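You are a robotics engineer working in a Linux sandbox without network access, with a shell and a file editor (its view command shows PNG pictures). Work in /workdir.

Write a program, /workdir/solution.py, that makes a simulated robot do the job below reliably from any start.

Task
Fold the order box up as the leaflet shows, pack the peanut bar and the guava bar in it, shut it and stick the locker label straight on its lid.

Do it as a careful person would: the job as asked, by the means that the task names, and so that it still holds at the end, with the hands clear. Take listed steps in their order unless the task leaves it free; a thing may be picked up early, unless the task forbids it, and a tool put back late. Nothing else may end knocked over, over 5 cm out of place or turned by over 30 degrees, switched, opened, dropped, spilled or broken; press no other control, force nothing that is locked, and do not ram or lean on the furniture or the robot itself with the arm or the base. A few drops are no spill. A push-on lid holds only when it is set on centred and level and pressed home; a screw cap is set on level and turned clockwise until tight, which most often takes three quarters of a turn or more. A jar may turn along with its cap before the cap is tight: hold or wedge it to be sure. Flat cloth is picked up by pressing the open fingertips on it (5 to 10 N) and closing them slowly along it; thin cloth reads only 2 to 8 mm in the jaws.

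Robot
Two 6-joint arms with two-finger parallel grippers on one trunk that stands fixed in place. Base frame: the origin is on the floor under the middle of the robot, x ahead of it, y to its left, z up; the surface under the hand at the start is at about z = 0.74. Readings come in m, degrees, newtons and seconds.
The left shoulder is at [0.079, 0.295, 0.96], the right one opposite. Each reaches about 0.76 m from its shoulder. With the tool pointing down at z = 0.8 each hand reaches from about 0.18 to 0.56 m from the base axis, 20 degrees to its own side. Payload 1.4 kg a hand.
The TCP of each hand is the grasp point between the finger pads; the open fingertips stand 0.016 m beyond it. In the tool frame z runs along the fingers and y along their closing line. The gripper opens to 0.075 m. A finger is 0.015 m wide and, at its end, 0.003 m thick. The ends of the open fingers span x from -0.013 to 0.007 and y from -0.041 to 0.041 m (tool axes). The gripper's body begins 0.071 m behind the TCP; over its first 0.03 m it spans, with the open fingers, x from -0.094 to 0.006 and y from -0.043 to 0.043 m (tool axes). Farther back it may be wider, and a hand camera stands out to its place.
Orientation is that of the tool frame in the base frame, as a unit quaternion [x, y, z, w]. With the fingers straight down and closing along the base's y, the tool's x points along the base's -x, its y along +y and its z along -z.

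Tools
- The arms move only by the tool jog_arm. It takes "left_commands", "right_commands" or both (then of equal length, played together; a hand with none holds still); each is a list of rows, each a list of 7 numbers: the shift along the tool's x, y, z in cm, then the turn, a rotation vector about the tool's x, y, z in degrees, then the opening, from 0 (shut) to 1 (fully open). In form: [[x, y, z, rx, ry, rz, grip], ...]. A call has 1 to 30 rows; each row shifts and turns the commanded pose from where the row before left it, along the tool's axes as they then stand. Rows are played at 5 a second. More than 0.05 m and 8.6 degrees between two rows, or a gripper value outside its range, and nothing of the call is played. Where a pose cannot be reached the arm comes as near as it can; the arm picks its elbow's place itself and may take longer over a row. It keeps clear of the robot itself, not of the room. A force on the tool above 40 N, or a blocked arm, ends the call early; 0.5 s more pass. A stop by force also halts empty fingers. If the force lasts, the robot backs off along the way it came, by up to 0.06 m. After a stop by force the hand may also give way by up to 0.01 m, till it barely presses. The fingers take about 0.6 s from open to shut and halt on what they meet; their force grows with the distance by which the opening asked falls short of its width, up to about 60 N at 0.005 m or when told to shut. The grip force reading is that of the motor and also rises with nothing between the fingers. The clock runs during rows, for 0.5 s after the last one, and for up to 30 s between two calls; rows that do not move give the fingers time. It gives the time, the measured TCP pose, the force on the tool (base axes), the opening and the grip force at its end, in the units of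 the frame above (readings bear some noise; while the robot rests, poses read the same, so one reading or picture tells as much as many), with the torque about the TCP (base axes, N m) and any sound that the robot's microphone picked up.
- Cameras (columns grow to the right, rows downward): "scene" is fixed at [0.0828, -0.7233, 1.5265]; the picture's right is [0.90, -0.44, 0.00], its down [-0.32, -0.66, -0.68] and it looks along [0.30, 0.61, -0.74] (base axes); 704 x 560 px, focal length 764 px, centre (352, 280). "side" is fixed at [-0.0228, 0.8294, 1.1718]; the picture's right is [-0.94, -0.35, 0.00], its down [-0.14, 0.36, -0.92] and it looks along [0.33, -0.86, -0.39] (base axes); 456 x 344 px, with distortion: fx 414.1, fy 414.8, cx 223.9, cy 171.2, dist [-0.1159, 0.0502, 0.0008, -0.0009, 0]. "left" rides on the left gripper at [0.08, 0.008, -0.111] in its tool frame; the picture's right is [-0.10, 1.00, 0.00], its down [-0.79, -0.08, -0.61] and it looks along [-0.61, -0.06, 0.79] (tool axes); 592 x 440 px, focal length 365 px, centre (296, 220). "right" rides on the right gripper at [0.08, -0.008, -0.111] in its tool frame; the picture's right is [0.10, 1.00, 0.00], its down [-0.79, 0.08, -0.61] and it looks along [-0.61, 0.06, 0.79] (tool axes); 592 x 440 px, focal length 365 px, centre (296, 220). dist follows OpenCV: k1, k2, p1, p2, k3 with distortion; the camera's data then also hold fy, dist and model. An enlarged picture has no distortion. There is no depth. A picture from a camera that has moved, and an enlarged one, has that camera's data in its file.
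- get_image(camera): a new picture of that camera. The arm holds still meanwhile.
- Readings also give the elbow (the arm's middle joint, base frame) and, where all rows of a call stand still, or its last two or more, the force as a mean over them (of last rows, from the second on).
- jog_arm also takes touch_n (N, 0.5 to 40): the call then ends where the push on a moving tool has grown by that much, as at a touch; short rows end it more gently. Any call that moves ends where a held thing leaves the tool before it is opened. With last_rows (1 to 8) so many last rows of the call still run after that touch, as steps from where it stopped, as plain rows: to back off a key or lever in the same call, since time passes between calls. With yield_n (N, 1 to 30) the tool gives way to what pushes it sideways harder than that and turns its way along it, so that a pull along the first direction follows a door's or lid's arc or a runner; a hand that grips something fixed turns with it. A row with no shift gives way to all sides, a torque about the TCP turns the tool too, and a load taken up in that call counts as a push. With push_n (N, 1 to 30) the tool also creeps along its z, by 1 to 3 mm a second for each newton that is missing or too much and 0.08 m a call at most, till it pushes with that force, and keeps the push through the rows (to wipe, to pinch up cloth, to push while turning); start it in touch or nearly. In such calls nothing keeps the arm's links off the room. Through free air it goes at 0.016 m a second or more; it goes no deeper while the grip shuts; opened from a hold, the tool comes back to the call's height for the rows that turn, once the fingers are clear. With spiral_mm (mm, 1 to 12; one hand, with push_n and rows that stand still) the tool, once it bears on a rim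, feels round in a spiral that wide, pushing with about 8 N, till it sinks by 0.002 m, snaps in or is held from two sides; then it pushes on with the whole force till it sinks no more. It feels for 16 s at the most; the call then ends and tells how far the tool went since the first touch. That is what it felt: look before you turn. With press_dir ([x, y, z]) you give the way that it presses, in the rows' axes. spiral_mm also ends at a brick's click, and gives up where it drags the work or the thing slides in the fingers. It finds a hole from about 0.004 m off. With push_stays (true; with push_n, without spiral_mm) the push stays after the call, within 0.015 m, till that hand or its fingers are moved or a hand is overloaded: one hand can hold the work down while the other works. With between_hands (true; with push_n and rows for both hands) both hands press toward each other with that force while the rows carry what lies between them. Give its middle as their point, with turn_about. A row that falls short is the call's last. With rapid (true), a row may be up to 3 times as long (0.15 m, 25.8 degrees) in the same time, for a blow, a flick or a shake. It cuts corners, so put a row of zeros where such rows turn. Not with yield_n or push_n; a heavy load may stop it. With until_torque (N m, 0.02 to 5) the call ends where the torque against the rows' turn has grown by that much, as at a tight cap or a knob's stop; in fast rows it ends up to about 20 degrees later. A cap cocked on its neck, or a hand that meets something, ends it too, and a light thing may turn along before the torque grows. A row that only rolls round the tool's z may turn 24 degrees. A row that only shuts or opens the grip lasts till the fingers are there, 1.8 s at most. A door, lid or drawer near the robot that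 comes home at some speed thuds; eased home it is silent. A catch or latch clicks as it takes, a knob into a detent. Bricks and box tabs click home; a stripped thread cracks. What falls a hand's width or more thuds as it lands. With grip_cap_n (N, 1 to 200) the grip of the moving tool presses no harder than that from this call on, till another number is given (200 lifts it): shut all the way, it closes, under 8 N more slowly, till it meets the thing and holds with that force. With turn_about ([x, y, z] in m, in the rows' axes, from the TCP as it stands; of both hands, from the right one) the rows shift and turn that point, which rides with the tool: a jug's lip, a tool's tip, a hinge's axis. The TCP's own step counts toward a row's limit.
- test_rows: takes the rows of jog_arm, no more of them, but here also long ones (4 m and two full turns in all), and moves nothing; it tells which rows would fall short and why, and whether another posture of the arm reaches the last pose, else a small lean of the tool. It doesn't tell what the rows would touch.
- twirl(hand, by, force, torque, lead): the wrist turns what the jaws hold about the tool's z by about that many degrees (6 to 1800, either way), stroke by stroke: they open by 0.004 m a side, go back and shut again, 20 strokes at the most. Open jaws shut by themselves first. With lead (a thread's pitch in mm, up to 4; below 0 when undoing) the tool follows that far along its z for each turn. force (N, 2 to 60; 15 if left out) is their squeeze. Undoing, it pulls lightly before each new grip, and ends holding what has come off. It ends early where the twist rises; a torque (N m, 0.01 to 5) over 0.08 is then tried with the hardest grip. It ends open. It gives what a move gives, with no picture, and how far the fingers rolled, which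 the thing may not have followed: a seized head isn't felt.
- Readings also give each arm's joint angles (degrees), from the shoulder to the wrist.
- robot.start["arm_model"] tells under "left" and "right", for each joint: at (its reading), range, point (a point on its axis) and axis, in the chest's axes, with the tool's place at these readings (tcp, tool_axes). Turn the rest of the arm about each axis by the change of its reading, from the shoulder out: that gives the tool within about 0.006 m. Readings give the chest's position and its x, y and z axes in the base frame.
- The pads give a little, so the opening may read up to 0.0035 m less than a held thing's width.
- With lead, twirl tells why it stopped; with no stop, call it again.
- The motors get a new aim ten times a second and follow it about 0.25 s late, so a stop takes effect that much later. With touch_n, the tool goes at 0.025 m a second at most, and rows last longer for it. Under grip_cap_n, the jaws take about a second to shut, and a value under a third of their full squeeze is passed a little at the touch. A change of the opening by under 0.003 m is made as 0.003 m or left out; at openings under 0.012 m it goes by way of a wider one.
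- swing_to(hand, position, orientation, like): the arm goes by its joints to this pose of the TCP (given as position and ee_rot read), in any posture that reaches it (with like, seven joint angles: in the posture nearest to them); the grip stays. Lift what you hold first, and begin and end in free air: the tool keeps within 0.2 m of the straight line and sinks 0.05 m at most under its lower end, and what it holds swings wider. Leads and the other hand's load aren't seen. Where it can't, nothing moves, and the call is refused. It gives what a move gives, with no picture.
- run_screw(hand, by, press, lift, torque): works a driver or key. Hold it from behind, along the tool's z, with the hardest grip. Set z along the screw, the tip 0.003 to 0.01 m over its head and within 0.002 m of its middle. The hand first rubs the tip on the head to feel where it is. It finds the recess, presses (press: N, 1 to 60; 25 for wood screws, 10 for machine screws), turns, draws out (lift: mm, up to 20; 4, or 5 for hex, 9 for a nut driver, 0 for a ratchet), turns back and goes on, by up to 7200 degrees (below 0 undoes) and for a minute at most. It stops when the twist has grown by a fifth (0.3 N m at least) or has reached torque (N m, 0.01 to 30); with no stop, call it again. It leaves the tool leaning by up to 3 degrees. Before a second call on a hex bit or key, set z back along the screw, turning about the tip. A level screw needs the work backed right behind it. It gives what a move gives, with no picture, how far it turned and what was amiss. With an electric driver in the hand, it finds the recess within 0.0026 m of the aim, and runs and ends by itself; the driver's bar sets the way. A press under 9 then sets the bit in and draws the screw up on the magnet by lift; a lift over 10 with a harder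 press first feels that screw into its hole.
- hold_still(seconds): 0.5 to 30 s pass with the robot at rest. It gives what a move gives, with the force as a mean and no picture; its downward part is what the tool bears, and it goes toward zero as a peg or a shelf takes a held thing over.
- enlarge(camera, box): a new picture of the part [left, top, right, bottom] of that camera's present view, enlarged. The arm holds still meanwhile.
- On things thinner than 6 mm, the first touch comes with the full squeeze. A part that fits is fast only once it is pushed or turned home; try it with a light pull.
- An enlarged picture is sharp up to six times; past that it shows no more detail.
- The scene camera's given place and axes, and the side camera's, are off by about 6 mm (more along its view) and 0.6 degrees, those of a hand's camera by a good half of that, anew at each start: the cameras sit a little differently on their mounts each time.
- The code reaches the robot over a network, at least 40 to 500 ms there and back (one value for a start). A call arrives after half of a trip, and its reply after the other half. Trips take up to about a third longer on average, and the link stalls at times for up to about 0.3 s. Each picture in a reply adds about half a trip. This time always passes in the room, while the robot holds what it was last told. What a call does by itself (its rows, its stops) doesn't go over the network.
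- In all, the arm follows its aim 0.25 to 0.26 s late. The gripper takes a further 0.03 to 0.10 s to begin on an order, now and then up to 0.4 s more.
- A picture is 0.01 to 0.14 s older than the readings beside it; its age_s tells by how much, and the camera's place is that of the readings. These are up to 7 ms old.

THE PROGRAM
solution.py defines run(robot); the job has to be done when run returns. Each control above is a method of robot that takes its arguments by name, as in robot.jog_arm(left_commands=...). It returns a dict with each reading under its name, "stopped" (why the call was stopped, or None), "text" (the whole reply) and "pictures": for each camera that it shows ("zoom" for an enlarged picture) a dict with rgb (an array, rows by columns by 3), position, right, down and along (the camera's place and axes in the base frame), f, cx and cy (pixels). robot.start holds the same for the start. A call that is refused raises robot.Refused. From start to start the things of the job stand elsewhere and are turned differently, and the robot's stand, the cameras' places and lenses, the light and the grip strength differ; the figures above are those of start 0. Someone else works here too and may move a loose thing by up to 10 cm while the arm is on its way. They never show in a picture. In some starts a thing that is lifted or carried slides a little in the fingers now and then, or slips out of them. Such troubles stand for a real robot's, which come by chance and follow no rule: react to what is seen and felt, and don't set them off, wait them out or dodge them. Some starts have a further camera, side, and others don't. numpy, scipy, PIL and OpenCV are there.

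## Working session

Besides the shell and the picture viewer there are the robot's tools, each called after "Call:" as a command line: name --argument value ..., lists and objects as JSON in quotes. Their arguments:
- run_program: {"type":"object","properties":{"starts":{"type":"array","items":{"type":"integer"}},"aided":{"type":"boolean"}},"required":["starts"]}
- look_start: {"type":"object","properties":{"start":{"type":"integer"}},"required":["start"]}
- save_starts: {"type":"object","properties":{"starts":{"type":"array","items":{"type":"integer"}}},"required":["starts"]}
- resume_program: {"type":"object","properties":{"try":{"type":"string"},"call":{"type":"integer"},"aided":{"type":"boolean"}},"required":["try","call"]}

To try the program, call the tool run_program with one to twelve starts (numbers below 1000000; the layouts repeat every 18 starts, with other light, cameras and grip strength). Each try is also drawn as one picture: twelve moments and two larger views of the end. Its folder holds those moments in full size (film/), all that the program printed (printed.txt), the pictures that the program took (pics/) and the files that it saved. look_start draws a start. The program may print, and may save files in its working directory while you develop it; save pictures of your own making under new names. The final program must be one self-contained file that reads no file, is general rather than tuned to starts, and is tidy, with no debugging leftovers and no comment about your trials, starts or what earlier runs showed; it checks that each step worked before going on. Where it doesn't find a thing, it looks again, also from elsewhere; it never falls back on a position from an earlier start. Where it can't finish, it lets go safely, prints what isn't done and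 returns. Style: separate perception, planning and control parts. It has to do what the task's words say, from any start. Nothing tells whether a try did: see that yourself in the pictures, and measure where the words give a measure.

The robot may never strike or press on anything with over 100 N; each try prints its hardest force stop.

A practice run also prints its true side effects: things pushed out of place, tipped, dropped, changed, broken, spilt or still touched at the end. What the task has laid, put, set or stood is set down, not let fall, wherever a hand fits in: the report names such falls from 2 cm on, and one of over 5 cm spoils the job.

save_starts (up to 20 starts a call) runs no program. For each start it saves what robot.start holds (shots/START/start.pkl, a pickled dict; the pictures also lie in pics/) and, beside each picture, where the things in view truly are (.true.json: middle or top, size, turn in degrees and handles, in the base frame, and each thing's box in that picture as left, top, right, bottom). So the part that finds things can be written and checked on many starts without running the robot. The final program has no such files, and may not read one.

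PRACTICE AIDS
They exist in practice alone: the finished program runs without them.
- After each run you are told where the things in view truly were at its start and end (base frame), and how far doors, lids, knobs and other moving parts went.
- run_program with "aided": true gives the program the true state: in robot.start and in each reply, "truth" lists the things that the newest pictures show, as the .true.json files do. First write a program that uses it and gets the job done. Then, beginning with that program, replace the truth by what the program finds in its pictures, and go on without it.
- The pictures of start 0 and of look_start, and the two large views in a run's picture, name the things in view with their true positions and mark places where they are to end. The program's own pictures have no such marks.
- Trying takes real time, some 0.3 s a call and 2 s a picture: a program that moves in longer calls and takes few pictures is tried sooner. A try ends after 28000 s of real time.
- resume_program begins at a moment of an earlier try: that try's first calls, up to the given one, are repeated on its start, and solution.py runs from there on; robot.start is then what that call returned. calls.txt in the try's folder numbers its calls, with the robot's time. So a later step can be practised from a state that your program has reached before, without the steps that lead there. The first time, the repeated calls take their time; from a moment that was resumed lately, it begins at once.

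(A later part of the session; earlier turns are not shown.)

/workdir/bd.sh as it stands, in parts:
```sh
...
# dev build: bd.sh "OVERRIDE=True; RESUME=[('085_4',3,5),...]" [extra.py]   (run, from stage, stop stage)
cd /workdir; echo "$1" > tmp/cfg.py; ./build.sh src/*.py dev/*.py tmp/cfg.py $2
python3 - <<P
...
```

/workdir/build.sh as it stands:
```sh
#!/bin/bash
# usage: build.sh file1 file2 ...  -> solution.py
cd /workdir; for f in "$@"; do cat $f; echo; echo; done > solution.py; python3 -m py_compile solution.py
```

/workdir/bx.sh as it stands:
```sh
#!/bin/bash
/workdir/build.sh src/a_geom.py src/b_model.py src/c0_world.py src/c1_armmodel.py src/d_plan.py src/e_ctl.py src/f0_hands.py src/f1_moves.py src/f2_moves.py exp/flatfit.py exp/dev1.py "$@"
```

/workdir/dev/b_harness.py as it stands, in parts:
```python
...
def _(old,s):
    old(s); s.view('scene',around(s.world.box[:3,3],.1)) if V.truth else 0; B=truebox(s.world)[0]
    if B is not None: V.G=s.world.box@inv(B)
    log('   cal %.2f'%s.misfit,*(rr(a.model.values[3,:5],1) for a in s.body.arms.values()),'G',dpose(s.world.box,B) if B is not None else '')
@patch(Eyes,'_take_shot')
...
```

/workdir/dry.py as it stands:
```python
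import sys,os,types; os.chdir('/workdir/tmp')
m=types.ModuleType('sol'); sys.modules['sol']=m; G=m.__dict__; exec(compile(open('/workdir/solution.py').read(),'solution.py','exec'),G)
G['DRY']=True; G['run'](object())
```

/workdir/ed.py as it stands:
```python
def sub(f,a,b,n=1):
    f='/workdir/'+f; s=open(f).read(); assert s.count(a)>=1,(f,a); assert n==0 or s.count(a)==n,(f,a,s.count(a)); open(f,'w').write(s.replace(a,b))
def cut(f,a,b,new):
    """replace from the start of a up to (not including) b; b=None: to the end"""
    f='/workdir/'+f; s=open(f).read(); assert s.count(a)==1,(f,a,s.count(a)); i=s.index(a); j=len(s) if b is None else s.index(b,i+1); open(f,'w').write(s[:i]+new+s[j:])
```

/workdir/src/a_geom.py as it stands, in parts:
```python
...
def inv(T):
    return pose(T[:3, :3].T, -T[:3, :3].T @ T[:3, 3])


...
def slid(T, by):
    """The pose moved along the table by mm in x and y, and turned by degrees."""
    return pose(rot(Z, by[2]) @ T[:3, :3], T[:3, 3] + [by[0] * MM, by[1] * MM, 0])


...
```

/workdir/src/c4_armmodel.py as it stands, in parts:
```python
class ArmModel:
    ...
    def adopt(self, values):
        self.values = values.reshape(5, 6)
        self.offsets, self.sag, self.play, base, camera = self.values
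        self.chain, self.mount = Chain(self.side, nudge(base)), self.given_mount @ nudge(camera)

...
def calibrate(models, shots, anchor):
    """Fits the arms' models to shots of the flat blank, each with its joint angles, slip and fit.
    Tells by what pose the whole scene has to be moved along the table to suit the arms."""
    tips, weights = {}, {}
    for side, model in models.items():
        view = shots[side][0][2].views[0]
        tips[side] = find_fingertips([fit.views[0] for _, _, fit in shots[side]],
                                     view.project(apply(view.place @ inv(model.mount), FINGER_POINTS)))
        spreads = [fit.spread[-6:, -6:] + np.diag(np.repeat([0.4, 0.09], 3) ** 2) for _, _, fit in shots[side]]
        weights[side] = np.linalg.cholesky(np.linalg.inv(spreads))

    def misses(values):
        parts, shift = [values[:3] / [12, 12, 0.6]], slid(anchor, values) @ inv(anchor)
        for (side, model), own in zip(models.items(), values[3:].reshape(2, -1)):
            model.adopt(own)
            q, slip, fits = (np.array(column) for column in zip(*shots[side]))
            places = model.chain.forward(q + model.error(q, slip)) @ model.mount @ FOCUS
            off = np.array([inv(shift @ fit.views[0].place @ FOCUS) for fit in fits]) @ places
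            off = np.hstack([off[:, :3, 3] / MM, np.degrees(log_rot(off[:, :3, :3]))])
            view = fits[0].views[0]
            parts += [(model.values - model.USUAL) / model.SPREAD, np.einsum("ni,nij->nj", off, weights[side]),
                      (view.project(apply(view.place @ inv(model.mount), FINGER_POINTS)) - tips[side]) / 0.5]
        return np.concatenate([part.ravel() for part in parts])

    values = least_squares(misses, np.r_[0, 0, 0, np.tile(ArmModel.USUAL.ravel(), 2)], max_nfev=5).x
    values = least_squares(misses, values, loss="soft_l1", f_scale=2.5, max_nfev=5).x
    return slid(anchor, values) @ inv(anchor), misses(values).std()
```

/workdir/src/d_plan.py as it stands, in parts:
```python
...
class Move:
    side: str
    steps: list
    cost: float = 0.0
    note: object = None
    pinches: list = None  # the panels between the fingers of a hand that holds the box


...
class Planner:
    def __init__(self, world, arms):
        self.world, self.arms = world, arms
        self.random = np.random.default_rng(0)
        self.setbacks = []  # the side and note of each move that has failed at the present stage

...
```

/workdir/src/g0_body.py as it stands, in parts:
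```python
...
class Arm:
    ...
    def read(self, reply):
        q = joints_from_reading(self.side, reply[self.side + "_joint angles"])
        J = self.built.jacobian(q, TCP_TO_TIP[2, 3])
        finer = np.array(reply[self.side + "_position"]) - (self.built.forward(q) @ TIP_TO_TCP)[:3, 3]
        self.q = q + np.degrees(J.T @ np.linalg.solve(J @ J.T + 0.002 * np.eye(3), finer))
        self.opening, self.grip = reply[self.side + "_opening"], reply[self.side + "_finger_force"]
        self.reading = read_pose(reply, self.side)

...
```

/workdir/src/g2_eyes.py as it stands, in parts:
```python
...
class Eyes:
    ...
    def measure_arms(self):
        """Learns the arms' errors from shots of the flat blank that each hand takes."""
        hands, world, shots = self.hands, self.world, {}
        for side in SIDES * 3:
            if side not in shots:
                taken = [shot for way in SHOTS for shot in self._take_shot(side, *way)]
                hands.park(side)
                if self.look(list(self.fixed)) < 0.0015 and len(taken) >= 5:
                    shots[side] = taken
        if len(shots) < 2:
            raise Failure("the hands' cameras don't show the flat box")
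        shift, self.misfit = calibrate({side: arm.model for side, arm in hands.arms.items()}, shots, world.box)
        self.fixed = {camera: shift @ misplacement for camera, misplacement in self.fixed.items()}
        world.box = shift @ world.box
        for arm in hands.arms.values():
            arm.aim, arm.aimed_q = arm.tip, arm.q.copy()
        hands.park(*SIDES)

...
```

```bash
cd /workdir && python3 - <<'E'
from ed import *
import re,glob
sub('src/g2_eyes.py',"shift, self.misfit = calibrate(","shift = calibrate(")
sub('src/c4_armmodel.py',"""    return slid(anchor, values) @ inv(anchor), misses(values).std()""","""    for model, own in zip(models.values(), values[3:].reshape(2, -1)):
        model.adopt(own)
    return slid(anchor, values) @ inv(anchor)""")
sub('src/d_plan.py',"    note: object = None\n","    variant: object = None  # what sets it apart from the other ways to do the same\n")
sub('src/d_plan.py',"the side and note of","the side and variant of")
for f in glob.glob('src/*.py')+['dev/b_harness.py']:
    t=open(f).read(); u=re.sub(r'\.note\b','.variant',t)
    if f.startswith('src'): u=re.sub(r'\bnote\b','variant',u)
    if u!=t: open(f,'w').write(u)
t=open('dev/b_harness.py').read().replace("'   cal %.2f'%s.misfit","'   cal'"); open('dev/b_harness.py','w').write(t)
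E
grep -n "\bnote\b" src/*.py dev/*.py dry.py; diff -r src src_good2 | grep '^[<>]' | cut -c1-170; sed -n 1,69p src/d_plan.py; sed -n 115,276p src/d_plan.py
```

```text
dev/b_harness.py:10:def note(r):
dev/b_harness.py:25:    r=old(s,name,**kw); note(r)
dev/b_harness.py:222:        else: note(robot.start); JOB=Job(robot)
<     for model, own in zip(models.values(), values[3:].reshape(2, -1)):
<         model.adopt(own)
<     return slid(anchor, values) @ inv(anchor)
>     return slid(anchor, values) @ inv(anchor), misses(values).std()
<     variant: object = None  # what sets it apart from the other ways to do the same
>     note: object = None
<         self.setbacks = []  # the side and variant of each move that has failed at the present stage
>         self.setbacks = []  # the side and note of each move that has failed at the present stage
<                 costs += [self.setbacks.count((side, move.variant)) for move in own]
>                 costs += [self.setbacks.count((side, move.note)) for move in own]
< def pinch_hold(world, side, R, spot, force, panels, cost, variant):
> def pinch_hold(world, side, R, spot, force, panels, cost, note):
<     return Move(side, steps, cost, variant, panels)
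>     return Move(side, steps, cost, note, panels)
<         self.last_way = move.side, move.variant
>         self.last_way = move.side, move.note
<         is_alike = self.holding and any((hold.side, hold.variant) == (self.holding.side, self.holding.variant) for hold in holds)
>         is_alike = self.holding and any((hold.side, hold.note) == (self.holding.side, self.holding.note) for hold in holds)
<         shift = calibrate({side: arm.model for side, arm in hands.arms.items()}, shots, world.box)
>         shift, self.misfit = calibrate({side: arm.model for side, arm in hands.arms.items()}, shots, world.box)
<         self.label_taken = move.side, inv(label_grip(*move.variant)) @ HANGING_STRIP
>         self.label_taken = move.side, inv(label_grip(*move.note)) @ HANGING_STRIP
# ==============================================================================================
# PLANNING: the room that arms and things take up, and the choice among ways to make a move
# ==============================================================================================

def chain_of_balls(a, b, count):
    return np.linspace(a, b, count) / 1000


FINGER_BALLS = np.vstack([chain_of_balls((3, 1.5, 12, 3), (0, 3, -10, 6), 3),
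                          chain_of_balls((-3, 1.5, 12, 3), (-17, 3, -11, 6), 3),
                          chain_of_balls((-2, 5, -22, 8), (-7, 12, -52, 13), 3),
                          chain_of_balls((-22, 5, -23, 8), (-42, 10, -52, 13), 3),
                          chain_of_balls((-25, 12, -54, 13), (-58, 12, -60, 13), 2),
                          chain_of_balls((2, 19, -69, 10), (-87, 19, -66, 13), 2)])
HAND_BALLS = np.vstack([chain_of_balls((x, -30, -77, 17), (x, 30, -77, 17), 3) for x in (-80, -44, -9)]
                       + [chain_of_balls((-44, 0, -105, 32), (-44, 0, -180, 32), 4),
                          chain_of_balls((-80, 0, -100, 15), (-80, 0, -100, 15), 1),
                          chain_of_balls((0, 0, -122, 9), (65, 0, -122, 9), 5)])
CAMERA_BALL = np.array([0.088, 0.009, -0.122, 0.019])
LINK_BALLS = {3: np.vstack([chain_of_balls((74, 0, 58, 34), (74, 0, 76, 34), 2),
                            chain_of_balls((7, 0, 0, 50), (52, 0, 70, 32), 3)]),
              2: chain_of_balls((58, 0, 59, 36), (247, 0, 64, 46), 6),
              1: chain_of_balls((0, 0, 140, 45), (-10, 0, 305, 80), 4)}
FINGERS = 2 * len(FINGER_BALLS)  # the first balls of an arm cover its fingers,
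FINGER_ENDS = 12  # and the first of those the fingers' ends
HAND = FINGERS + len(HAND_BALLS) + 1


def arm_balls(chain, q, opening):
    """The middles and radii of balls that cover an arm, for any number of postures."""
    frames = chain.frames(q)
    mirror = np.tile([[1, 1, 1, 1], [1, -1, 1, 1]], (len(FINGER_BALLS), 1))
    hand = np.vstack([np.repeat(FINGER_BALLS, 2, axis=0) * mirror, HAND_BALLS, CAMERA_BALL * [1, SIGN[chain.side], 1, 1]])
    spread = np.zeros((HAND, 3))
    spread[:FINGERS, 1] = mirror[:, 1] / 2
    middles = [apply(frames[-1] @ TIP_TO_TCP, hand[:, :3] + np.asarray(opening)[..., None, None] * spread)]
    middles += [apply(frames[link], balls[:, :3]) for link, balls in LINK_BALLS.items()]
    radii = np.concatenate([hand[:, 3]] + [balls[:, 3] for balls in LINK_BALLS.values()])
    return np.concatenate(middles, axis=-2).astype(np.float32), radii.astype(np.float32)


def ball_gaps(a, b):
    """For each posture in a, the least room between its balls and any of those in b."""
    here, there = a[0].reshape(-1, 3), b[0].reshape(-1, 3)
    squares = (here ** 2).sum(1)[:, None] + (there ** 2).sum(1) - 2 * here @ there.T
    room = (np.sqrt(np.abs(squares)) - np.resize(b[1], len(there))).min(axis=1)
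    return (room.reshape(a[0].shape[:-1]) - a[1]).min(axis=-1)


SHELF = Block(pose(p=(SHELF_FRONT - 0.12, 0.0, SHELF_TOP - 0.1)), np.array([0.12, 0.49, 0.1]), 0.03, 6.0)
SHOULDERS = {side: Block(pose(p=ARM_BASE[side] + [0.01, 0, -0.01]), np.array([0.05, 0.05, 0.06]), 0.03, 6.0)
             for side in SIDES}
ARM_BERTH = 0.035
TOO_CRAMPED = 20.0  # the cost from which on a move isn't made
STAND_ROOM, ARM_ROOM = 0.012, 0.006  # nearer to its stand or to the other arm than this, the robot cuts a move short


def panel_block(name, frame):
    outline = PANELS[name].outline
    low, high = outline.min(axis=0), outline.max(axis=0)
    if name.endswith("wing"):
        low = low + [0.015, 0, 0]
    weight = {"ear": 0.7, "tuck": 1.0, "wing": 4.0}.get(name.split()[-1], 1.5)
    return Block(frame @ pose(p=(low + high) / 2), (high - low) / 2 + [0, 0, CARD / 2], 0.012, weight)


def crowding(room, berth):
    return np.maximum(0, 1 - room / berth) ** 2

            frames = panel_frames({**world.angles, **step.angles}, world.box if step.box is None else step.box)
            blocks.update({name: panel_block(name, frame) for name, frame in frames.items()})
        return blocks

    def gaps(self, balls, step, touched):
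        """The room that each posture leaves to each obstacle at a step. Fingers may meet the touched ones,
        and their ends may come close to whatever lies flat."""
        gaps = {"table": (balls[0][..., FINGER_ENDS:, 2] - balls[1][FINGER_ENDS:]).min(axis=-1) - TABLE}
        blocks = {"table": Block(np.eye(4), np.zeros(3), 0.012)}
        for name, block in self.obstacles(step).items():
            flat = block.frame[2, 3] + np.abs(block.frame[2, :3]) @ block.half < TABLE + 0.006
            if not flat:
                blocks[name] = block
                gaps[name] = block.gaps(balls)[..., FINGER_ENDS if touched is None else FINGERS * (name in touched):].min(axis=-1)
        return gaps, blocks

    def as_read(self, side, q, pushes=None):
        """The joint angles that the robot reads in true postures, or that it is asked for to push there."""
        lead = 0.0 if pushes is None else np.einsum("...i,...ij", pushes, AS_BUILT[side].give(q))
        return q - self.arms[side].model.offsets + lead

    def own_room(self, side, q, openings, pushes=None):
        """The room between each posture and the robot's stand, as the robot itself reckons it."""
        balls = arm_balls(AS_BUILT[side], self.as_read(side, q, pushes), openings)
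        return np.minimum(SHELF.gaps(balls).min(axis=-1), SHOULDERS[side].gaps(balls)[..., :HAND].min(axis=-1))

    def costs(self, side, tips, openings, pushes, steps, touched):
        """How cramped each row of tip poses is, apart from the other arm; and its joint angles."""
        chain = self.arms[side].chain
        q = chain.inverse(tips)
        margin = np.minimum(joint_margin(self.as_read(side, q)), joint_margin(self.as_read(side, q, pushes)) + 3).min(axis=1)
        leaps = np.nan_to_num(np.abs(np.diff(q, axis=1)))[:, [not step.check for step in steps[:q.shape[1] - 1]]]
        steady = leaps.max(axis=(1, 2), initial=0) < 120
        able = np.flatnonzero((margin > 0) & steady)
        costs = np.full(len(tips), np.inf)
        if len(able):
            openings = np.broadcast_to(openings, q.shape[:2])[able]
            middles, radii = arm_balls(chain, q[able], openings)
            worst = {}
            for i, step in enumerate(steps):
                gaps, blocks = self.gaps((middles[:, min(i, middles.shape[1] - 1)], radii), step, touched)
                for name, block in blocks.items():
                    worst[name] = np.maximum(worst.get(name, 0), block.weight * crowding(gaps[name], block.berth))
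            own = self.own_room(side, q[able], openings, pushes[able]).min(axis=1)
            total = sum(worst.values()) + 1.5 * crowding(margin[able], 12.0) + 6 * crowding(own, 0.025)
            costs[able] = np.where(own > STAND_ROOM, total, np.inf)
        return costs, q

    def ranked(self, moves, touched):
        """The moves that can be made, cheapest first, each with its joint angles."""
        found = []
        for side in SIDES:
            own = [move for move in moves if move.side == side]
            if own:
                tips, openings, pushes = map(np.array, zip(*(columns(move.steps) for move in own)))
                costs, q = self.costs(side, tips, openings, pushes, own[0].steps, touched)
                costs += [self.setbacks.count((side, move.variant)) for move in own]
                found += [(replace(m, cost=m.cost + c), j) for m, c, j in zip(own, costs, q) if np.isfinite(c)]
        if not found:
            raise Failure("no arm reaches there")
        return sorted(found, key=lambda entry: entry[0].cost)

    def between_arms(self, side, q, openings, other_q, other_openings, pushes=None, other_pushes=None, berth=ARM_BERTH):
        """The cost of each posture of one arm beside all the given postures of the other."""
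        other = OTHER[side]
        true = ball_gaps(arm_balls(self.arms[side].chain, q, openings),
                         arm_balls(self.arms[other].chain, other_q, other_openings))
        read = ball_gaps(arm_balls(AS_BUILT[side], self.as_read(side, q), openings),
                         arm_balls(AS_BUILT[other], self.as_read(other, other_q), other_openings))
        if pushes is not None:
            read = np.minimum(read, ball_gaps(arm_balls(AS_BUILT[side], self.as_read(side, q, pushes), openings),
                                              arm_balls(AS_BUILT[other], self.as_read(other, other_q, other_pushes), other_openings)))
        return 6 * crowding(np.minimum(true, read), berth) + 20 * (read < ARM_ROOM)

    def best(self, moves, touched, limit=TOO_CRAMPED):
        move = self.ranked(moves, touched)[0][0]
        if move.cost > limit:
            raise Failure("there is no room for the hand")
        return move

    def least_cost(self, moves, touched, holds=None):
        try:
            return (self.best_with_hold(moves, touched, holds) if holds else self.ranked(moves, touched)[0])[0].cost
        except Failure:
            return np.inf

    def best_beside(self, moves, touched, other, berth=ARM_BERTH):
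        """The best move that keeps clear of the other hand's."""
        tips, spans, forces = columns(other.steps)
        other_q, best = self.arms[other.side].chain.inverse(tips), None
        for move, q in self.ranked(moves, touched)[:150]:
            if best and move.cost >= best.cost:
                break
            _, openings, pushes = columns(move.steps)
            cost = move.cost + self.between_arms(move.side, q, openings, other_q, spans, pushes, forces, berth).max()
            if best is None or cost < best.cost:
                best = replace(move, cost=cost)
        return best

    def best_with_hold(self, moves, touched, holds):
        """The best move together with a way for the other hand to hold the box down meanwhile."""
        ranked, least, best = self.ranked(moves, touched), TOO_CRAMPED, None
        for side in sorted(SIDES, key=lambda side: side != ranked[0][0].side):
            own = [entry for entry in ranked if entry[0].side == side and entry[0].cost < least][:25]
            options = [hold for hold in holds if hold.side != side]
            if not own or not options:
                continue
            states = options[0].steps[-1:] + [step for step in own[0][0].steps if step.angles and step.box is None]
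            tips, spans, pushes = columns([hold.steps[-1] for hold in options])
            costs, q = self.costs(OTHER[side], tips[:, None], spans[:, None], pushes[:, None], states, options[0].pinches)
            costs += [hold.cost for hold in options]
            for move, joints in own:
                twist = np.max([np.abs(np.cross(step.tip[:3, 3] - tips[:, :3, 3], step.push)[:, 2]) for step in move.steps], 0)
                totals, (_, openings, forces) = move.cost + costs + (twist / (0.35 + 3 * spans)) ** 4, columns(move.steps)
                for batch in np.array_split(np.argsort(totals)[:150], 15):
                    batch = batch[totals[batch] < least]
                    if not len(batch):
                        break
                    total = totals[batch] + self.between_arms(OTHER[side], q[batch, 0], spans[batch], joints, openings, pushes[0], forces)
                    if total.min() < least:
                        least, best = total.min(), (replace(move, cost=total.min()), options[batch[total.argmin()]])
        if best is None:
            raise Failure("the box can't be held there")
        return best

    def way(self, side, goal, opening, load=None):
        """Tip poses that lead through free air from where the arm is aimed to the goal."""
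        arm, other = self.arms[side], self.arms[OTHER[side]]
        ends = arm.chain.inverse(np.array([arm.aim, goal]))
        if np.isnan(ends).any():
            raise Failure("out of the arm's reach")
        s = np.linspace(0, 1, 25)[:, None]
        bends = np.hstack([6.75 * s * (1 - s) ** 2, 6.75 * s ** 2 * (1 - s)])
        straight = arm.chain.forward(ends[0] + s * (ends[1] - ends[0]))
        length = np.linalg.norm(np.diff(straight[:, :3, 3], axis=0), axis=1).sum()
        best, reach = (np.inf, np.zeros((2, 3)), None), min(0.06, 0.01 + length / 3)
        detours = np.array([[Z * a, Z * b] for a, b in ((0, 0), (1, 1), (2, 0.3), (0.3, 2), (2, 2))]) * reach * 0.6
        for tolerated in [0.4] * 4 + [2.0] * 8:
            q = arm.chain.inverse(shifted(straight, bends @ detours))
            for detour, path in zip(detours, q):
                cost = 4 * np.linalg.norm(detour, axis=1).sum()
                if cost < best[0] and joint_margin(self.as_read(side, path[2:-2])).min() > -2:
                    cost += self._way_cost(side, path[1:-1], opening, other, load)
                    best = min(best, (cost, detour, path), key=lambda entry: entry[0])
            if best[0] - 4 * np.linalg.norm(best[1], axis=1).sum() < tolerated:
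                break
            detours = best[1] + reach * self.random.normal(size=(14, 2, 3)) * 0.7
        if best[2] is None:
            raise Failure("no free way for the arm")
        return best[2], best[0]

    def _way_cost(self, side, path, opening, other, load):
        chain = self.arms[side].chain
        balls = arm_balls(chain, path, opening)
        if load is not None:
            balls = (np.concatenate([balls[0], apply(chain.forward(path), load[:, :3])], axis=1),
                     np.concatenate([balls[1], load[:, 3]]))
        gaps, blocks = self.gaps(balls, Step(None), ())
        gaps["table"] = balls[0][..., 2].min(axis=-1) - TABLE - 0.012
        costs = sum(2 * block.weight * crowding(gaps[name], block.berth + 0.006) for name, block in blocks.items())
        costs += 10 * crowding(self.own_room(side, path, opening), 0.03)
        return (costs + self.between_arms(side, path, opening, other.true_joints, other.opening)).sum() / 2
```

```bash
cd /workdir && ./build.sh src/*.py && python3 - <<'E'
import ast,re,collections
t=open('solution.py').read(); tree=ast.parse(t)
cnt=collections.Counter(re.findall(r'[A-Za-z_]\w*',re.sub(r'#.*','',re.sub(r'""".*?"""','',t,flags=re.S))))
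for n in ast.walk(tree):
    if isinstance(n,(ast.FunctionDef,ast.ClassDef)) and cnt[n.name]<2: print('unused def',n.name,n.lineno)
    if isinstance(n,ast.Name) and isinstance(n.ctx,ast.Store) and cnt[n.id]<2: print('unused name',n.id,n.lineno)
    if isinstance(n,ast.Attribute) and isinstance(n.ctx,ast.Store) and cnt[n.attr]<2: print('unused attr',n.attr,n.lineno)
    if isinstance(n,(ast.Import,ast.ImportFrom)):
        for a in n.names:
            if cnt[(a.asname or a.name)]<2: print('unused import',a.name)
for f in ast.walk(tree):
    if isinstance(f,ast.FunctionDef):
        loads={n.id for n in ast.walk(f) if isinstance(n,ast.Name) and isinstance(n.ctx,ast.Load)}
        for a in f.args.args+f.args.kwonlyargs:
            if a.arg not in loads and a.arg!='self': print('unused arg',f.name,a.arg)
        for n in ast.walk(f):
            if isinstance(n,ast.Name) and isinstance(n.ctx,ast.Store) and n.id not in loads and n.id!='_': print('unused local',f.name,n.id,n.lineno)
print(max(map(len,t.splitlines())),len(t.splitlines()))
E
grep -n -i "truth\|print(\|open(\|trial\|start [0-9]\|run [0-9]\|debug\|TODO" solution.py; grep -n "exerted" dev/*.py | head -3
```

```text
unused def run 2919
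unused name FINGER_END 1323
unused def exerted 1972
unused arg attempt what
153 2933
2927:        print("Stopped at '%s': %s. Not done: %s." % (stages[0][0], failure, ", ".join(stage[0] for stage in stages)))
2931:            print("The hands aren't clear: %s." % failure)
dev/b_harness.py:35:        if x+'_commands' in kw or name=='hold_still' and x==work: t+=f" |{x[0].upper()} {rr(apply(inv(w.box),a.tip[:3,3])*1e3)} e{rr((a.tip-a.aim)[:3,3]*1e3)} p{rr(a.push)} f{rr(a.exerted())} F{rr(r[x+'_force'])} o{a.opening*1e3:.0f}/{a.grip:.0f}"
dev/b_harness.py:185:        log(f'     {i}',' '.join(f'{ab(n)}={A[n]:.0f}' for n in W['names'] if n in A),'tip',rr(apply(inv(s.world.box),a.tip[:3,3])*1e3),'e',rr((a.tip-a.aim)[:3,3]*1e3),'f',rr(a.exerted(),1),'o%.0f'%(a.opening*1e3),'' if B is None else 'B'+dpose(V.G@B,s.world.box)+' t%d'%V.truth['order box']['tilt'])
```

```bash
cd /workdir && cat src/f0_poses.py; sed -n 100,123p src/f1_moves.py; sed -n 172,381p src/f1_moves.py
```

```text
DOWN = np.diag([-1.0, 1.0, -1.0])


def hand(heading, lean=(0.0, 0.0)):
    """A hand's orientation: its body lies toward the heading from its fingers, and its wrist
    leans by so many degrees toward x and y."""
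    return rotvec(np.radians([-lean[1], lean[0], 0.0])) @ rot(Z, heading) @ DOWN


def leans(*sizes, count=8):
    return [size * np.array([cos(a), sin(a)]) for size in sizes for a in np.arange(count if size else 1) * 360 / count]


def standing(R, point, opening=0.0):
    """The tip pose above a point at which the lowest corner of the fingers is at its height."""
    return pose(R, point + Z * (max(-0.006 * R[2, 0], 0.006 * R[2, 0]) + (opening / 2 + 0.003) * abs(R[2, 1])))

def pinch_hold(world, side, R, spot, force, panels, cost, variant):
    """A hold on an upright wall, which is pinched at this spot (box frame, mm) and pushed down."""
    tip = pose(world.box[:3, :3] @ R, apply(world.box, np.array(spot) * MM))
    steps = [Step(shifted(tip, 0.052 * Z), 0.036), Step(tip, 0.036, exact=True), Step(tip, squeeze=force), Step(tip, push=-12 * Z)]
    return Move(side, steps, cost, variant, panels)


def front_holds(world, side):
    return [pinch_hold(world, side, hand(-SIGN[side] * 90, (0, SIGN[side] * out)), (-56.5, SIGN[side] * 38, 33), 25.0,
                       ["front"], abs(out - 38) / 16, out) for out in (38, 30, 46)]


def side_holds(world, side):
    return [pinch_hold(world, side, hand(0, (-back, 0)), (along, SIGN[side] * 89.8, 30), 16.0,
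                       side_panels(side), abs(back - 25) / 25, (along, back)) for along, back in product((-20, -5, 10), (15, 25, 35, 45))]


def carried(world, name, grip, states, pace=0.008):
    """The steps of a hand that pinches a panel while the creases go through these states."""
    held = inv(world.frames(**grip.angles)[name]) @ grip.tip
    return [Step(world.frames(**state)[name] @ held, 0.0, angles=state, pace=pace) for state in states]


    covered = (hull[..., :2] @ inward.T >= (corners * inward).sum(axis=1)).all(axis=-1)
    sunk = np.where(covered, CARD / 2 - face * hull[..., 2], -1.0)
    free = np.argmin(np.r_[sunk.max(axis=1)[:-1] > 0, False])
    last = max(free - 1, 0)
    return shifted(tip, shifts[free]), hull[last, sunk[last] > sunk[last].max() - 0.002].mean(axis=0)


def pushing(world, hinge, R, along, radius, angle, effort=1.0, clear=0.0, face=-1, **more):
    """The step at which shut fingers bear on a panel at this angle, at about this radius."""
    away = face * hinge.ray(max(angle, 90) + 90)
    tip = standing(R, hinge.point(along, radius * min(1.0, 0.3 + angle / 100), angle))
    tip = against(world.frames(**{hinge.name: angle})[hinge.name], hinge.name, tip, away, face)[0]
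    return Step(shifted(tip, clear * MM * away), 0.0, -face * effort * hinge.resistance(angle, radius), {hinge.name: angle}, **more)


SETTING = 9.0  # seconds in which a crease that is held bent loses what it will of its spring
KEPT = 0.6  # the share of its angle that it keeps after that


def there_and_back(start, goal, stride=20, end=None):
    """The angles through which a crease is bent and let back, the share of its strength with
    which it resists at each, and whether that is the goal."""
    out, home = span(start, goal, stride), span(goal, end or KEPT * goal - 8, 1.5 * stride)[1:]
    efforts = np.r_[np.minimum(1, (out - start) / max(12, 0.6 * start)), (home - home[-1]) / (goal - home[-1]) * 0.7]
    return list(zip(np.r_[out, home], efforts, np.r_[out, home] == goal))


UPRIGHT = 88.5  # the side walls roll in only if the front and back walls are within a few degrees of this
EARS_LANDED = 135.0  # a wall's angle from which on its flat ears bear on the side panels


def front_wall_folds(world, goal):
    hinge, moves, course = Hinge(world, "front"), [], there_and_back(world.angles["front"], goal, end=82)
    for heading, lean, along in product(range(-180, 180, 30), product((-12, -25), (-25, 0, 25)), (-40, 40)):
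        R = world.box[:3, :3] @ hand(heading, lean)
        first, last = (pushing(world, hinge, R, along, 45, course[i][0], 0, 12) for i in (0, -1))
        last.angles = {"front": UPRIGHT}
        steps = [Step(shifted(first.tip, 0.045 * Z)), first]
        steps += [pushing(world, hinge, R, along, 45, angle, effort, check=is_goal) for angle, effort, is_goal in course]
        steps += [last, replace(last, tip=shifted(last.tip, 0.04 * Z))]
        moves += [Move(side, steps, 0.0, (heading, lean, along)) for side in SIDES]
    return moves


def back_wall_folds(world, goal):
    """Ways to swing the back wall over by the lid, which is still stiff on it: shut fingers come from
    the side and get behind the tuck flap. Once the ears have landed, they slide down onto the wall itself."""
    hinge, moves, course = Hinge(world, "back"), [], there_and_back(world.angles["back"] + world.angles["bottom"], goal, end=82)
    states = [{**world.levelled, "back": angle, "lid": world.angles["lid"] + 7 * effort} for angle, effort, _ in course]
    frames = [world.frames(**state)["tuck"] for state in states]
    for side, heading, ahead in product(SIDES, range(-150, 180, 30), (0, 15, 30, 42)):
        steps, cost = [], 0.0
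        for (angle, effort, is_goal), state, frame in zip(course, states, frames):
            lean = (-ahead * (1 - angle / 180), SIGN[side] * np.interp(angle, [30, 90, 140], [60, 50, 40]))
            tip = pose(world.box[:3, :3] @ hand(heading, lean), apply(frame, [0.245, SIGN[side] * 0.042, 0]))
            step = Step(against(frame, "tuck", tip, -frame[:3, 2])[0], 0.0, effort * hinge.resistance(angle, 188), state, 0.015)
            down = [step] + [replace(step, tip=standing(tip[:3, :3], hinge.point(-SIGN[side] * radius / 4, radius, angle - 2, -6)),
                                     push=hinge.resistance(angle, radius), angles={**state, "lid": world.angles["lid"] + radius / 25})
                             for radius in (150, 100, 48) if angle >= EARS_LANDED]
            steps += down[:-1] + [replace(down[-1], check=is_goal)] + down[-2::-1]
            cost = max(cost, (gap(tip, step.tip)[0] / 0.03) ** 2)
        first, last = (shifted(steps[i].tip, -0.015 * frames[i][:3, 2]) for i in (0, -1))
        aside = 0.055 * SIGN[side] * world.box[:3, 1]
        steps = ([Step(shifted(first, aside + 0.02 * Z)), Step(shifted(first, 0.8 * aside)), Step(first)] + steps
                 + [Step(tip, angles={"back": UPRIGHT}, pace=0.015) for tip in (last, shifted(last, aside))])
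        moves.append(Move(side, steps, cost, (heading, ahead)))
    return moves


def wall_press(world, name, step, force, lead=0.0):
    """From a step at which the fingers bear on a wall, that at which they press it on from where it now is."""
    hinge, angle = Hinge(world, name), world.angles[name] + lead
    point = apply(turn_about(hinge.pivot, hinge.axis, angle - step.angles[name]), step.tip[:3, 3])
    ears = {"%s %s ear" % (side, name): min(0.0, 2.2 * (EARS_LANDED + 2 - angle)) for side in SIDES}
    return Step(pose(step.tip[:3, :3], point), 0.0, force * hinge.ray(angle + 102), {name: angle, **ears})


# An ear's angle, and the left hand's heading and lean as it sweeps it there, clear of lid and wing
EAR_SWEEPS = {"front": [(0, 60, -12, 0), (25, 45, -18, 0), (50, 30, -20, 8), (75, 15, -20, 16), (100, 15, -20, 24), (150, 15, -12, 24)],
              "back": [(10, 10, -12, 48), (40, 10, -18, 48), (100, 30, -30, 48), (125, 40, -36, 48), (150, 50, -42, 42)]}


def looked_up(table, key):
    keys, *columns = zip(*table)
    return [np.interp(key, keys, column) for column in columns]


def ear_folds(world, name, goal):
    """Ways to sweep an ear round its upright crease with shut fingers, low down so that its wall isn't
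    tipped over; at the back they pass under the wing."""
    side, wall, _ = name.split()
    rear, mirror = (1.0 if wall == "back" else -1.0), SIGN[side]
    course, moves = there_and_back(world.angles[name], goal, 22), []
    states = [{name: angle, wall: np.interp(angle, [0, 25, 100, 150], [world.angles[wall], 91, 89, 80])} for angle, _, _ in course]
    frames = [world.frames(**state)[name] for state in states]
    for turn, upright in product((0, -15, 15), (0, 8)):
        steps = []
        for (angle, effort, is_goal), state, frame in zip(course, states, frames):
            heading, ahead, out = looked_up(EAR_SWEEPS[wall], angle)
            R = world.box[:3, :3] @ hand(mirror * (heading + turn), (ahead + upright, mirror * out))
            radius, height = looked_up([(30, 0.036, 0.015), (100, 0.033, 0.019)], angle)
            point = apply(frame, [rear * 0.075, mirror * 0.09, 0]) + radius * unit(mirror * frame[:3, 1] * [1, 1, 0])
            point[2] = TABLE + height
            tip = against(frame, name, standing(R, point), -unit(frame[:3, 2] * [1, 1, 0]))[0]
            steps.append(Step(tip, 0.0, 1.5 * effort * frame[:3, 2], state, dwell=is_goal * SETTING, tracked=effort == 1))
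        first, last = (shifted(steps[i].tip, -0.012 * frames[i][:3, 2] * [1, 1, 0]) for i in (0, -1))
        clear = 0.035 * (Z + mirror * world.box[:3, 1])
        steps = [Step(shifted(first, clear)), Step(first, exact=True)] + steps
        rest = {**{ear: world.angles[ear] for ear in side_panels(side)[3:]}, wall: 80.0, name: KEPT * goal}
        steps += [Step(tip, angles=rest) for tip in (last, shifted(last, clear))]
        moves.append(Move(side, steps, abs(turn) / 30 + upright / 16, (turn, upright)))
    return moves


def side_lifts(world, side):
    hinge = Hinge(world, side + " outer")
    moves = []
    for flip, slant in product((1, -1), (-15, 0, 15)):
        finger = OuterFinger(hinge, 121.8, 0.0, flip, slant)
        steps = finger.bite(11, 5.0)
        steps += [finger.step(hinge.point(0, 121.8 + beyond, 0, above), 25, 55, push=push, pace=0.004)
                  for beyond, above, push in ((10, 6, 0 * Z), (8, -2, -2 * Z), (-10, -2, -Z - 5 * hinge.outward), (-14, 5, -1 * hinge.outward))]
        steps += [finger.under(a, 30, 22, 55, e) for a, e in ((25, 1), (45, 1), (65, 1), (45, 0.5), (25, 0))]
        steps += [finger.under(25, 30, 22, 55, 0, clear=30)]
        moves.append(Move(side, steps + [replace(steps[-1], tip=shifted(steps[-1].tip, 0.03 * Z))], (slant / 10) ** 2, (flip, slant)))
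    return moves


def side_rolls(world, side):
    """Ways to stand an outer wall up with shut fingers and to roll its inner wall over with one of
    them, while the other comes down behind the outer wall; at last they pinch the two together.
    A wall that has sprung back curled is stood up between the open fingers."""
    outer, top, inner = (side + part for part in (" outer", " top", " inner"))
    hinge, moves = Hinge(world, outer), []
    for flip, ahead, along, first_tilt in product((1, -1), (0, 12, 24), (-10, 0), (45, 34)):
        def facing(tilt):
            return astride(hinge, 90 - tilt, flip, -SIGN[side] * ahead)

        def rising(angle, clear=0.0):
            away = -hinge.ray(angle + 90)
            tip = pose(facing(np.interp(angle, [15, 90], [first_tilt, 20])), hinge.point(SIGN[side] * along, 104, angle))
            tip = against(world.frames(**{outer: angle})[inner], inner, tip, unit(away + hinge.outward))[0]
            return Step(shifted(tip, clear * hinge.outward), 0.0, hinge.resistance(angle, 110) * (not clear), {outer: angle}, 0.012)

        def cradling(angle, effort=1.0):
            R = facing(105 - angle)
            tip = pose(R, hinge.point(SIGN[side] * along, 46, angle, -2) + 0.019 * flip * R[:, 1])
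            return Step(tip, 0.038, effort * hinge.resistance(angle, 55), {outer: angle})

        def rolling(over, down, radius, backing, inward=0.0, **more):
            state = {outer: 90.0, top: over, inner: down}
            frame, R = world.frames(**state)[inner], facing(np.interp(over + down, [0, 100, 160], [20, 18, 0]))
            pad = apply(frame, [along * MM, SIGN[side] * (158.1 + radius) * MM, -CARD / 2])
            pad = pad + 0.003 * max(cos(over + down), 0) * hinge.outward
            opening = max(0.0, backing * MM - (pad - hinge.pivot) @ hinge.outward) / abs(R[:, 1] @ hinge.outward)
            push = hinge.moment / (radius * MM) * frame[:3, 2]
            if inward:
                push = push * Z - inward * hinge.outward
            return Step(shifted(standing(R, pad), -flip * R[:, 1] * opening / 2), opening, push, state, 0.005, **more)

        def closing(height, opening, press):
            point = hinge.point(SIGN[side] * along, 2 - opening / 2, 0, height)
            return Step(standing(facing(0), point), opening * MM, -press * Z - 1.5 * hinge.outward,
                        {outer: 90.0, top: 82.0, inner: 108.0 - opening}, 0.005)

        start = max(world.angles[outer], 14)
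        if world.angles[top] + world.angles[inner] < 60:
            first = rising(start, 0.025)
            steps = [Step(shifted(first.tip, 0.03 * Z)), first] + [rising(angle) for angle in span(start, 92, 20)]
            steps += [rolling(20, 10, 36, -10), rolling(50, 10, 30, 10), rolling(85, 15, 26, 20)]
        else:
            first = cradling(start - 8, 0.0)
            steps = [replace(first, tip=drawn_back(first.tip, 0.04)), first] + [cradling(angle) for angle in span(start, 90, 15)]
        steps += [rolling(90, 30, 25, 2, 3, dwell=8.0), closing(25, 38, 4), closing(1.5, 38, 4), closing(1.5, 28, 1),
                  closing(1.5, 18, 0), replace(closing(3, 10, 0), check=True), *off_the_wall(closing(1.5, 10, 0).tip)]
        moves.append(Move(side, steps, (ahead / 40) ** 2 + (45 - first_tilt) / 15, (flip, ahead, along, first_tilt)))
    return moves


def off_the_wall(low):
    return [Step(low, 0.03, squeeze=FULL_GRIP), Step(shifted(low, 0.07 * Z), 0.03)]


def stroke_down(low, squeeze):
    """The steps of fingers that pinch a rolled wall lightly and slide down it to this pose, which draws its tabs into their slots."""
    high = shifted(low, 0.018 * Z)
    return [Step(high, 0.016), Step(high, squeeze=squeeze), Step(high, push=-squeeze * Z),
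            Step(low, push=-(10 + 1.3 * squeeze) * Z, pace=0.003)]


def side_pinches(world, side):
    """Ways to take a wall between the fingers again that is rolled in while its tabs still stand on the bottom."""
    hinge, moves = Hinge(world, side + " outer"), []
    for flip, ahead, along in product((1, -1), (0, 12, 24), (-10, 0)):
        low = standing(astride(hinge, 90, flip, -SIGN[side] * ahead), hinge.point(SIGN[side] * along, -3, 0, 1.5))
        steps = [off_the_wall(low)[-1], Step(shifted(low, 0.018 * Z), 0.03, exact=True, check=True), *off_the_wall(low)]
        moves.append(Move(side, steps, (ahead / 40) ** 2, (flip, ahead, along)))
    return moves


def top_presses(world, side):
    """Ways to press on a side wall's top, so that its tabs go all the way into their slots."""
    moves = []
    for back in (10, 18):
        R = world.box[:3, :3] @ hand(-90 * SIGN[side], (-back, 0))
        tip = standing(R, apply(world.box, [-0.012, SIGN[side] * 0.087, 0.0596]))
        above, home = Step(shifted(tip, 0.025 * Z)), dict.fromkeys(side_panels(side), 90.0)
        steps = [above, Step(shifted(tip, 0.006 * Z), exact=True), Step(tip, pace=0.003), Step(tip, 0.0, -16 * Z, home, dwell=1.0)]
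        moves.append(Move(side, steps + [Step(tip), above], back / 20, back))
    return moves
```

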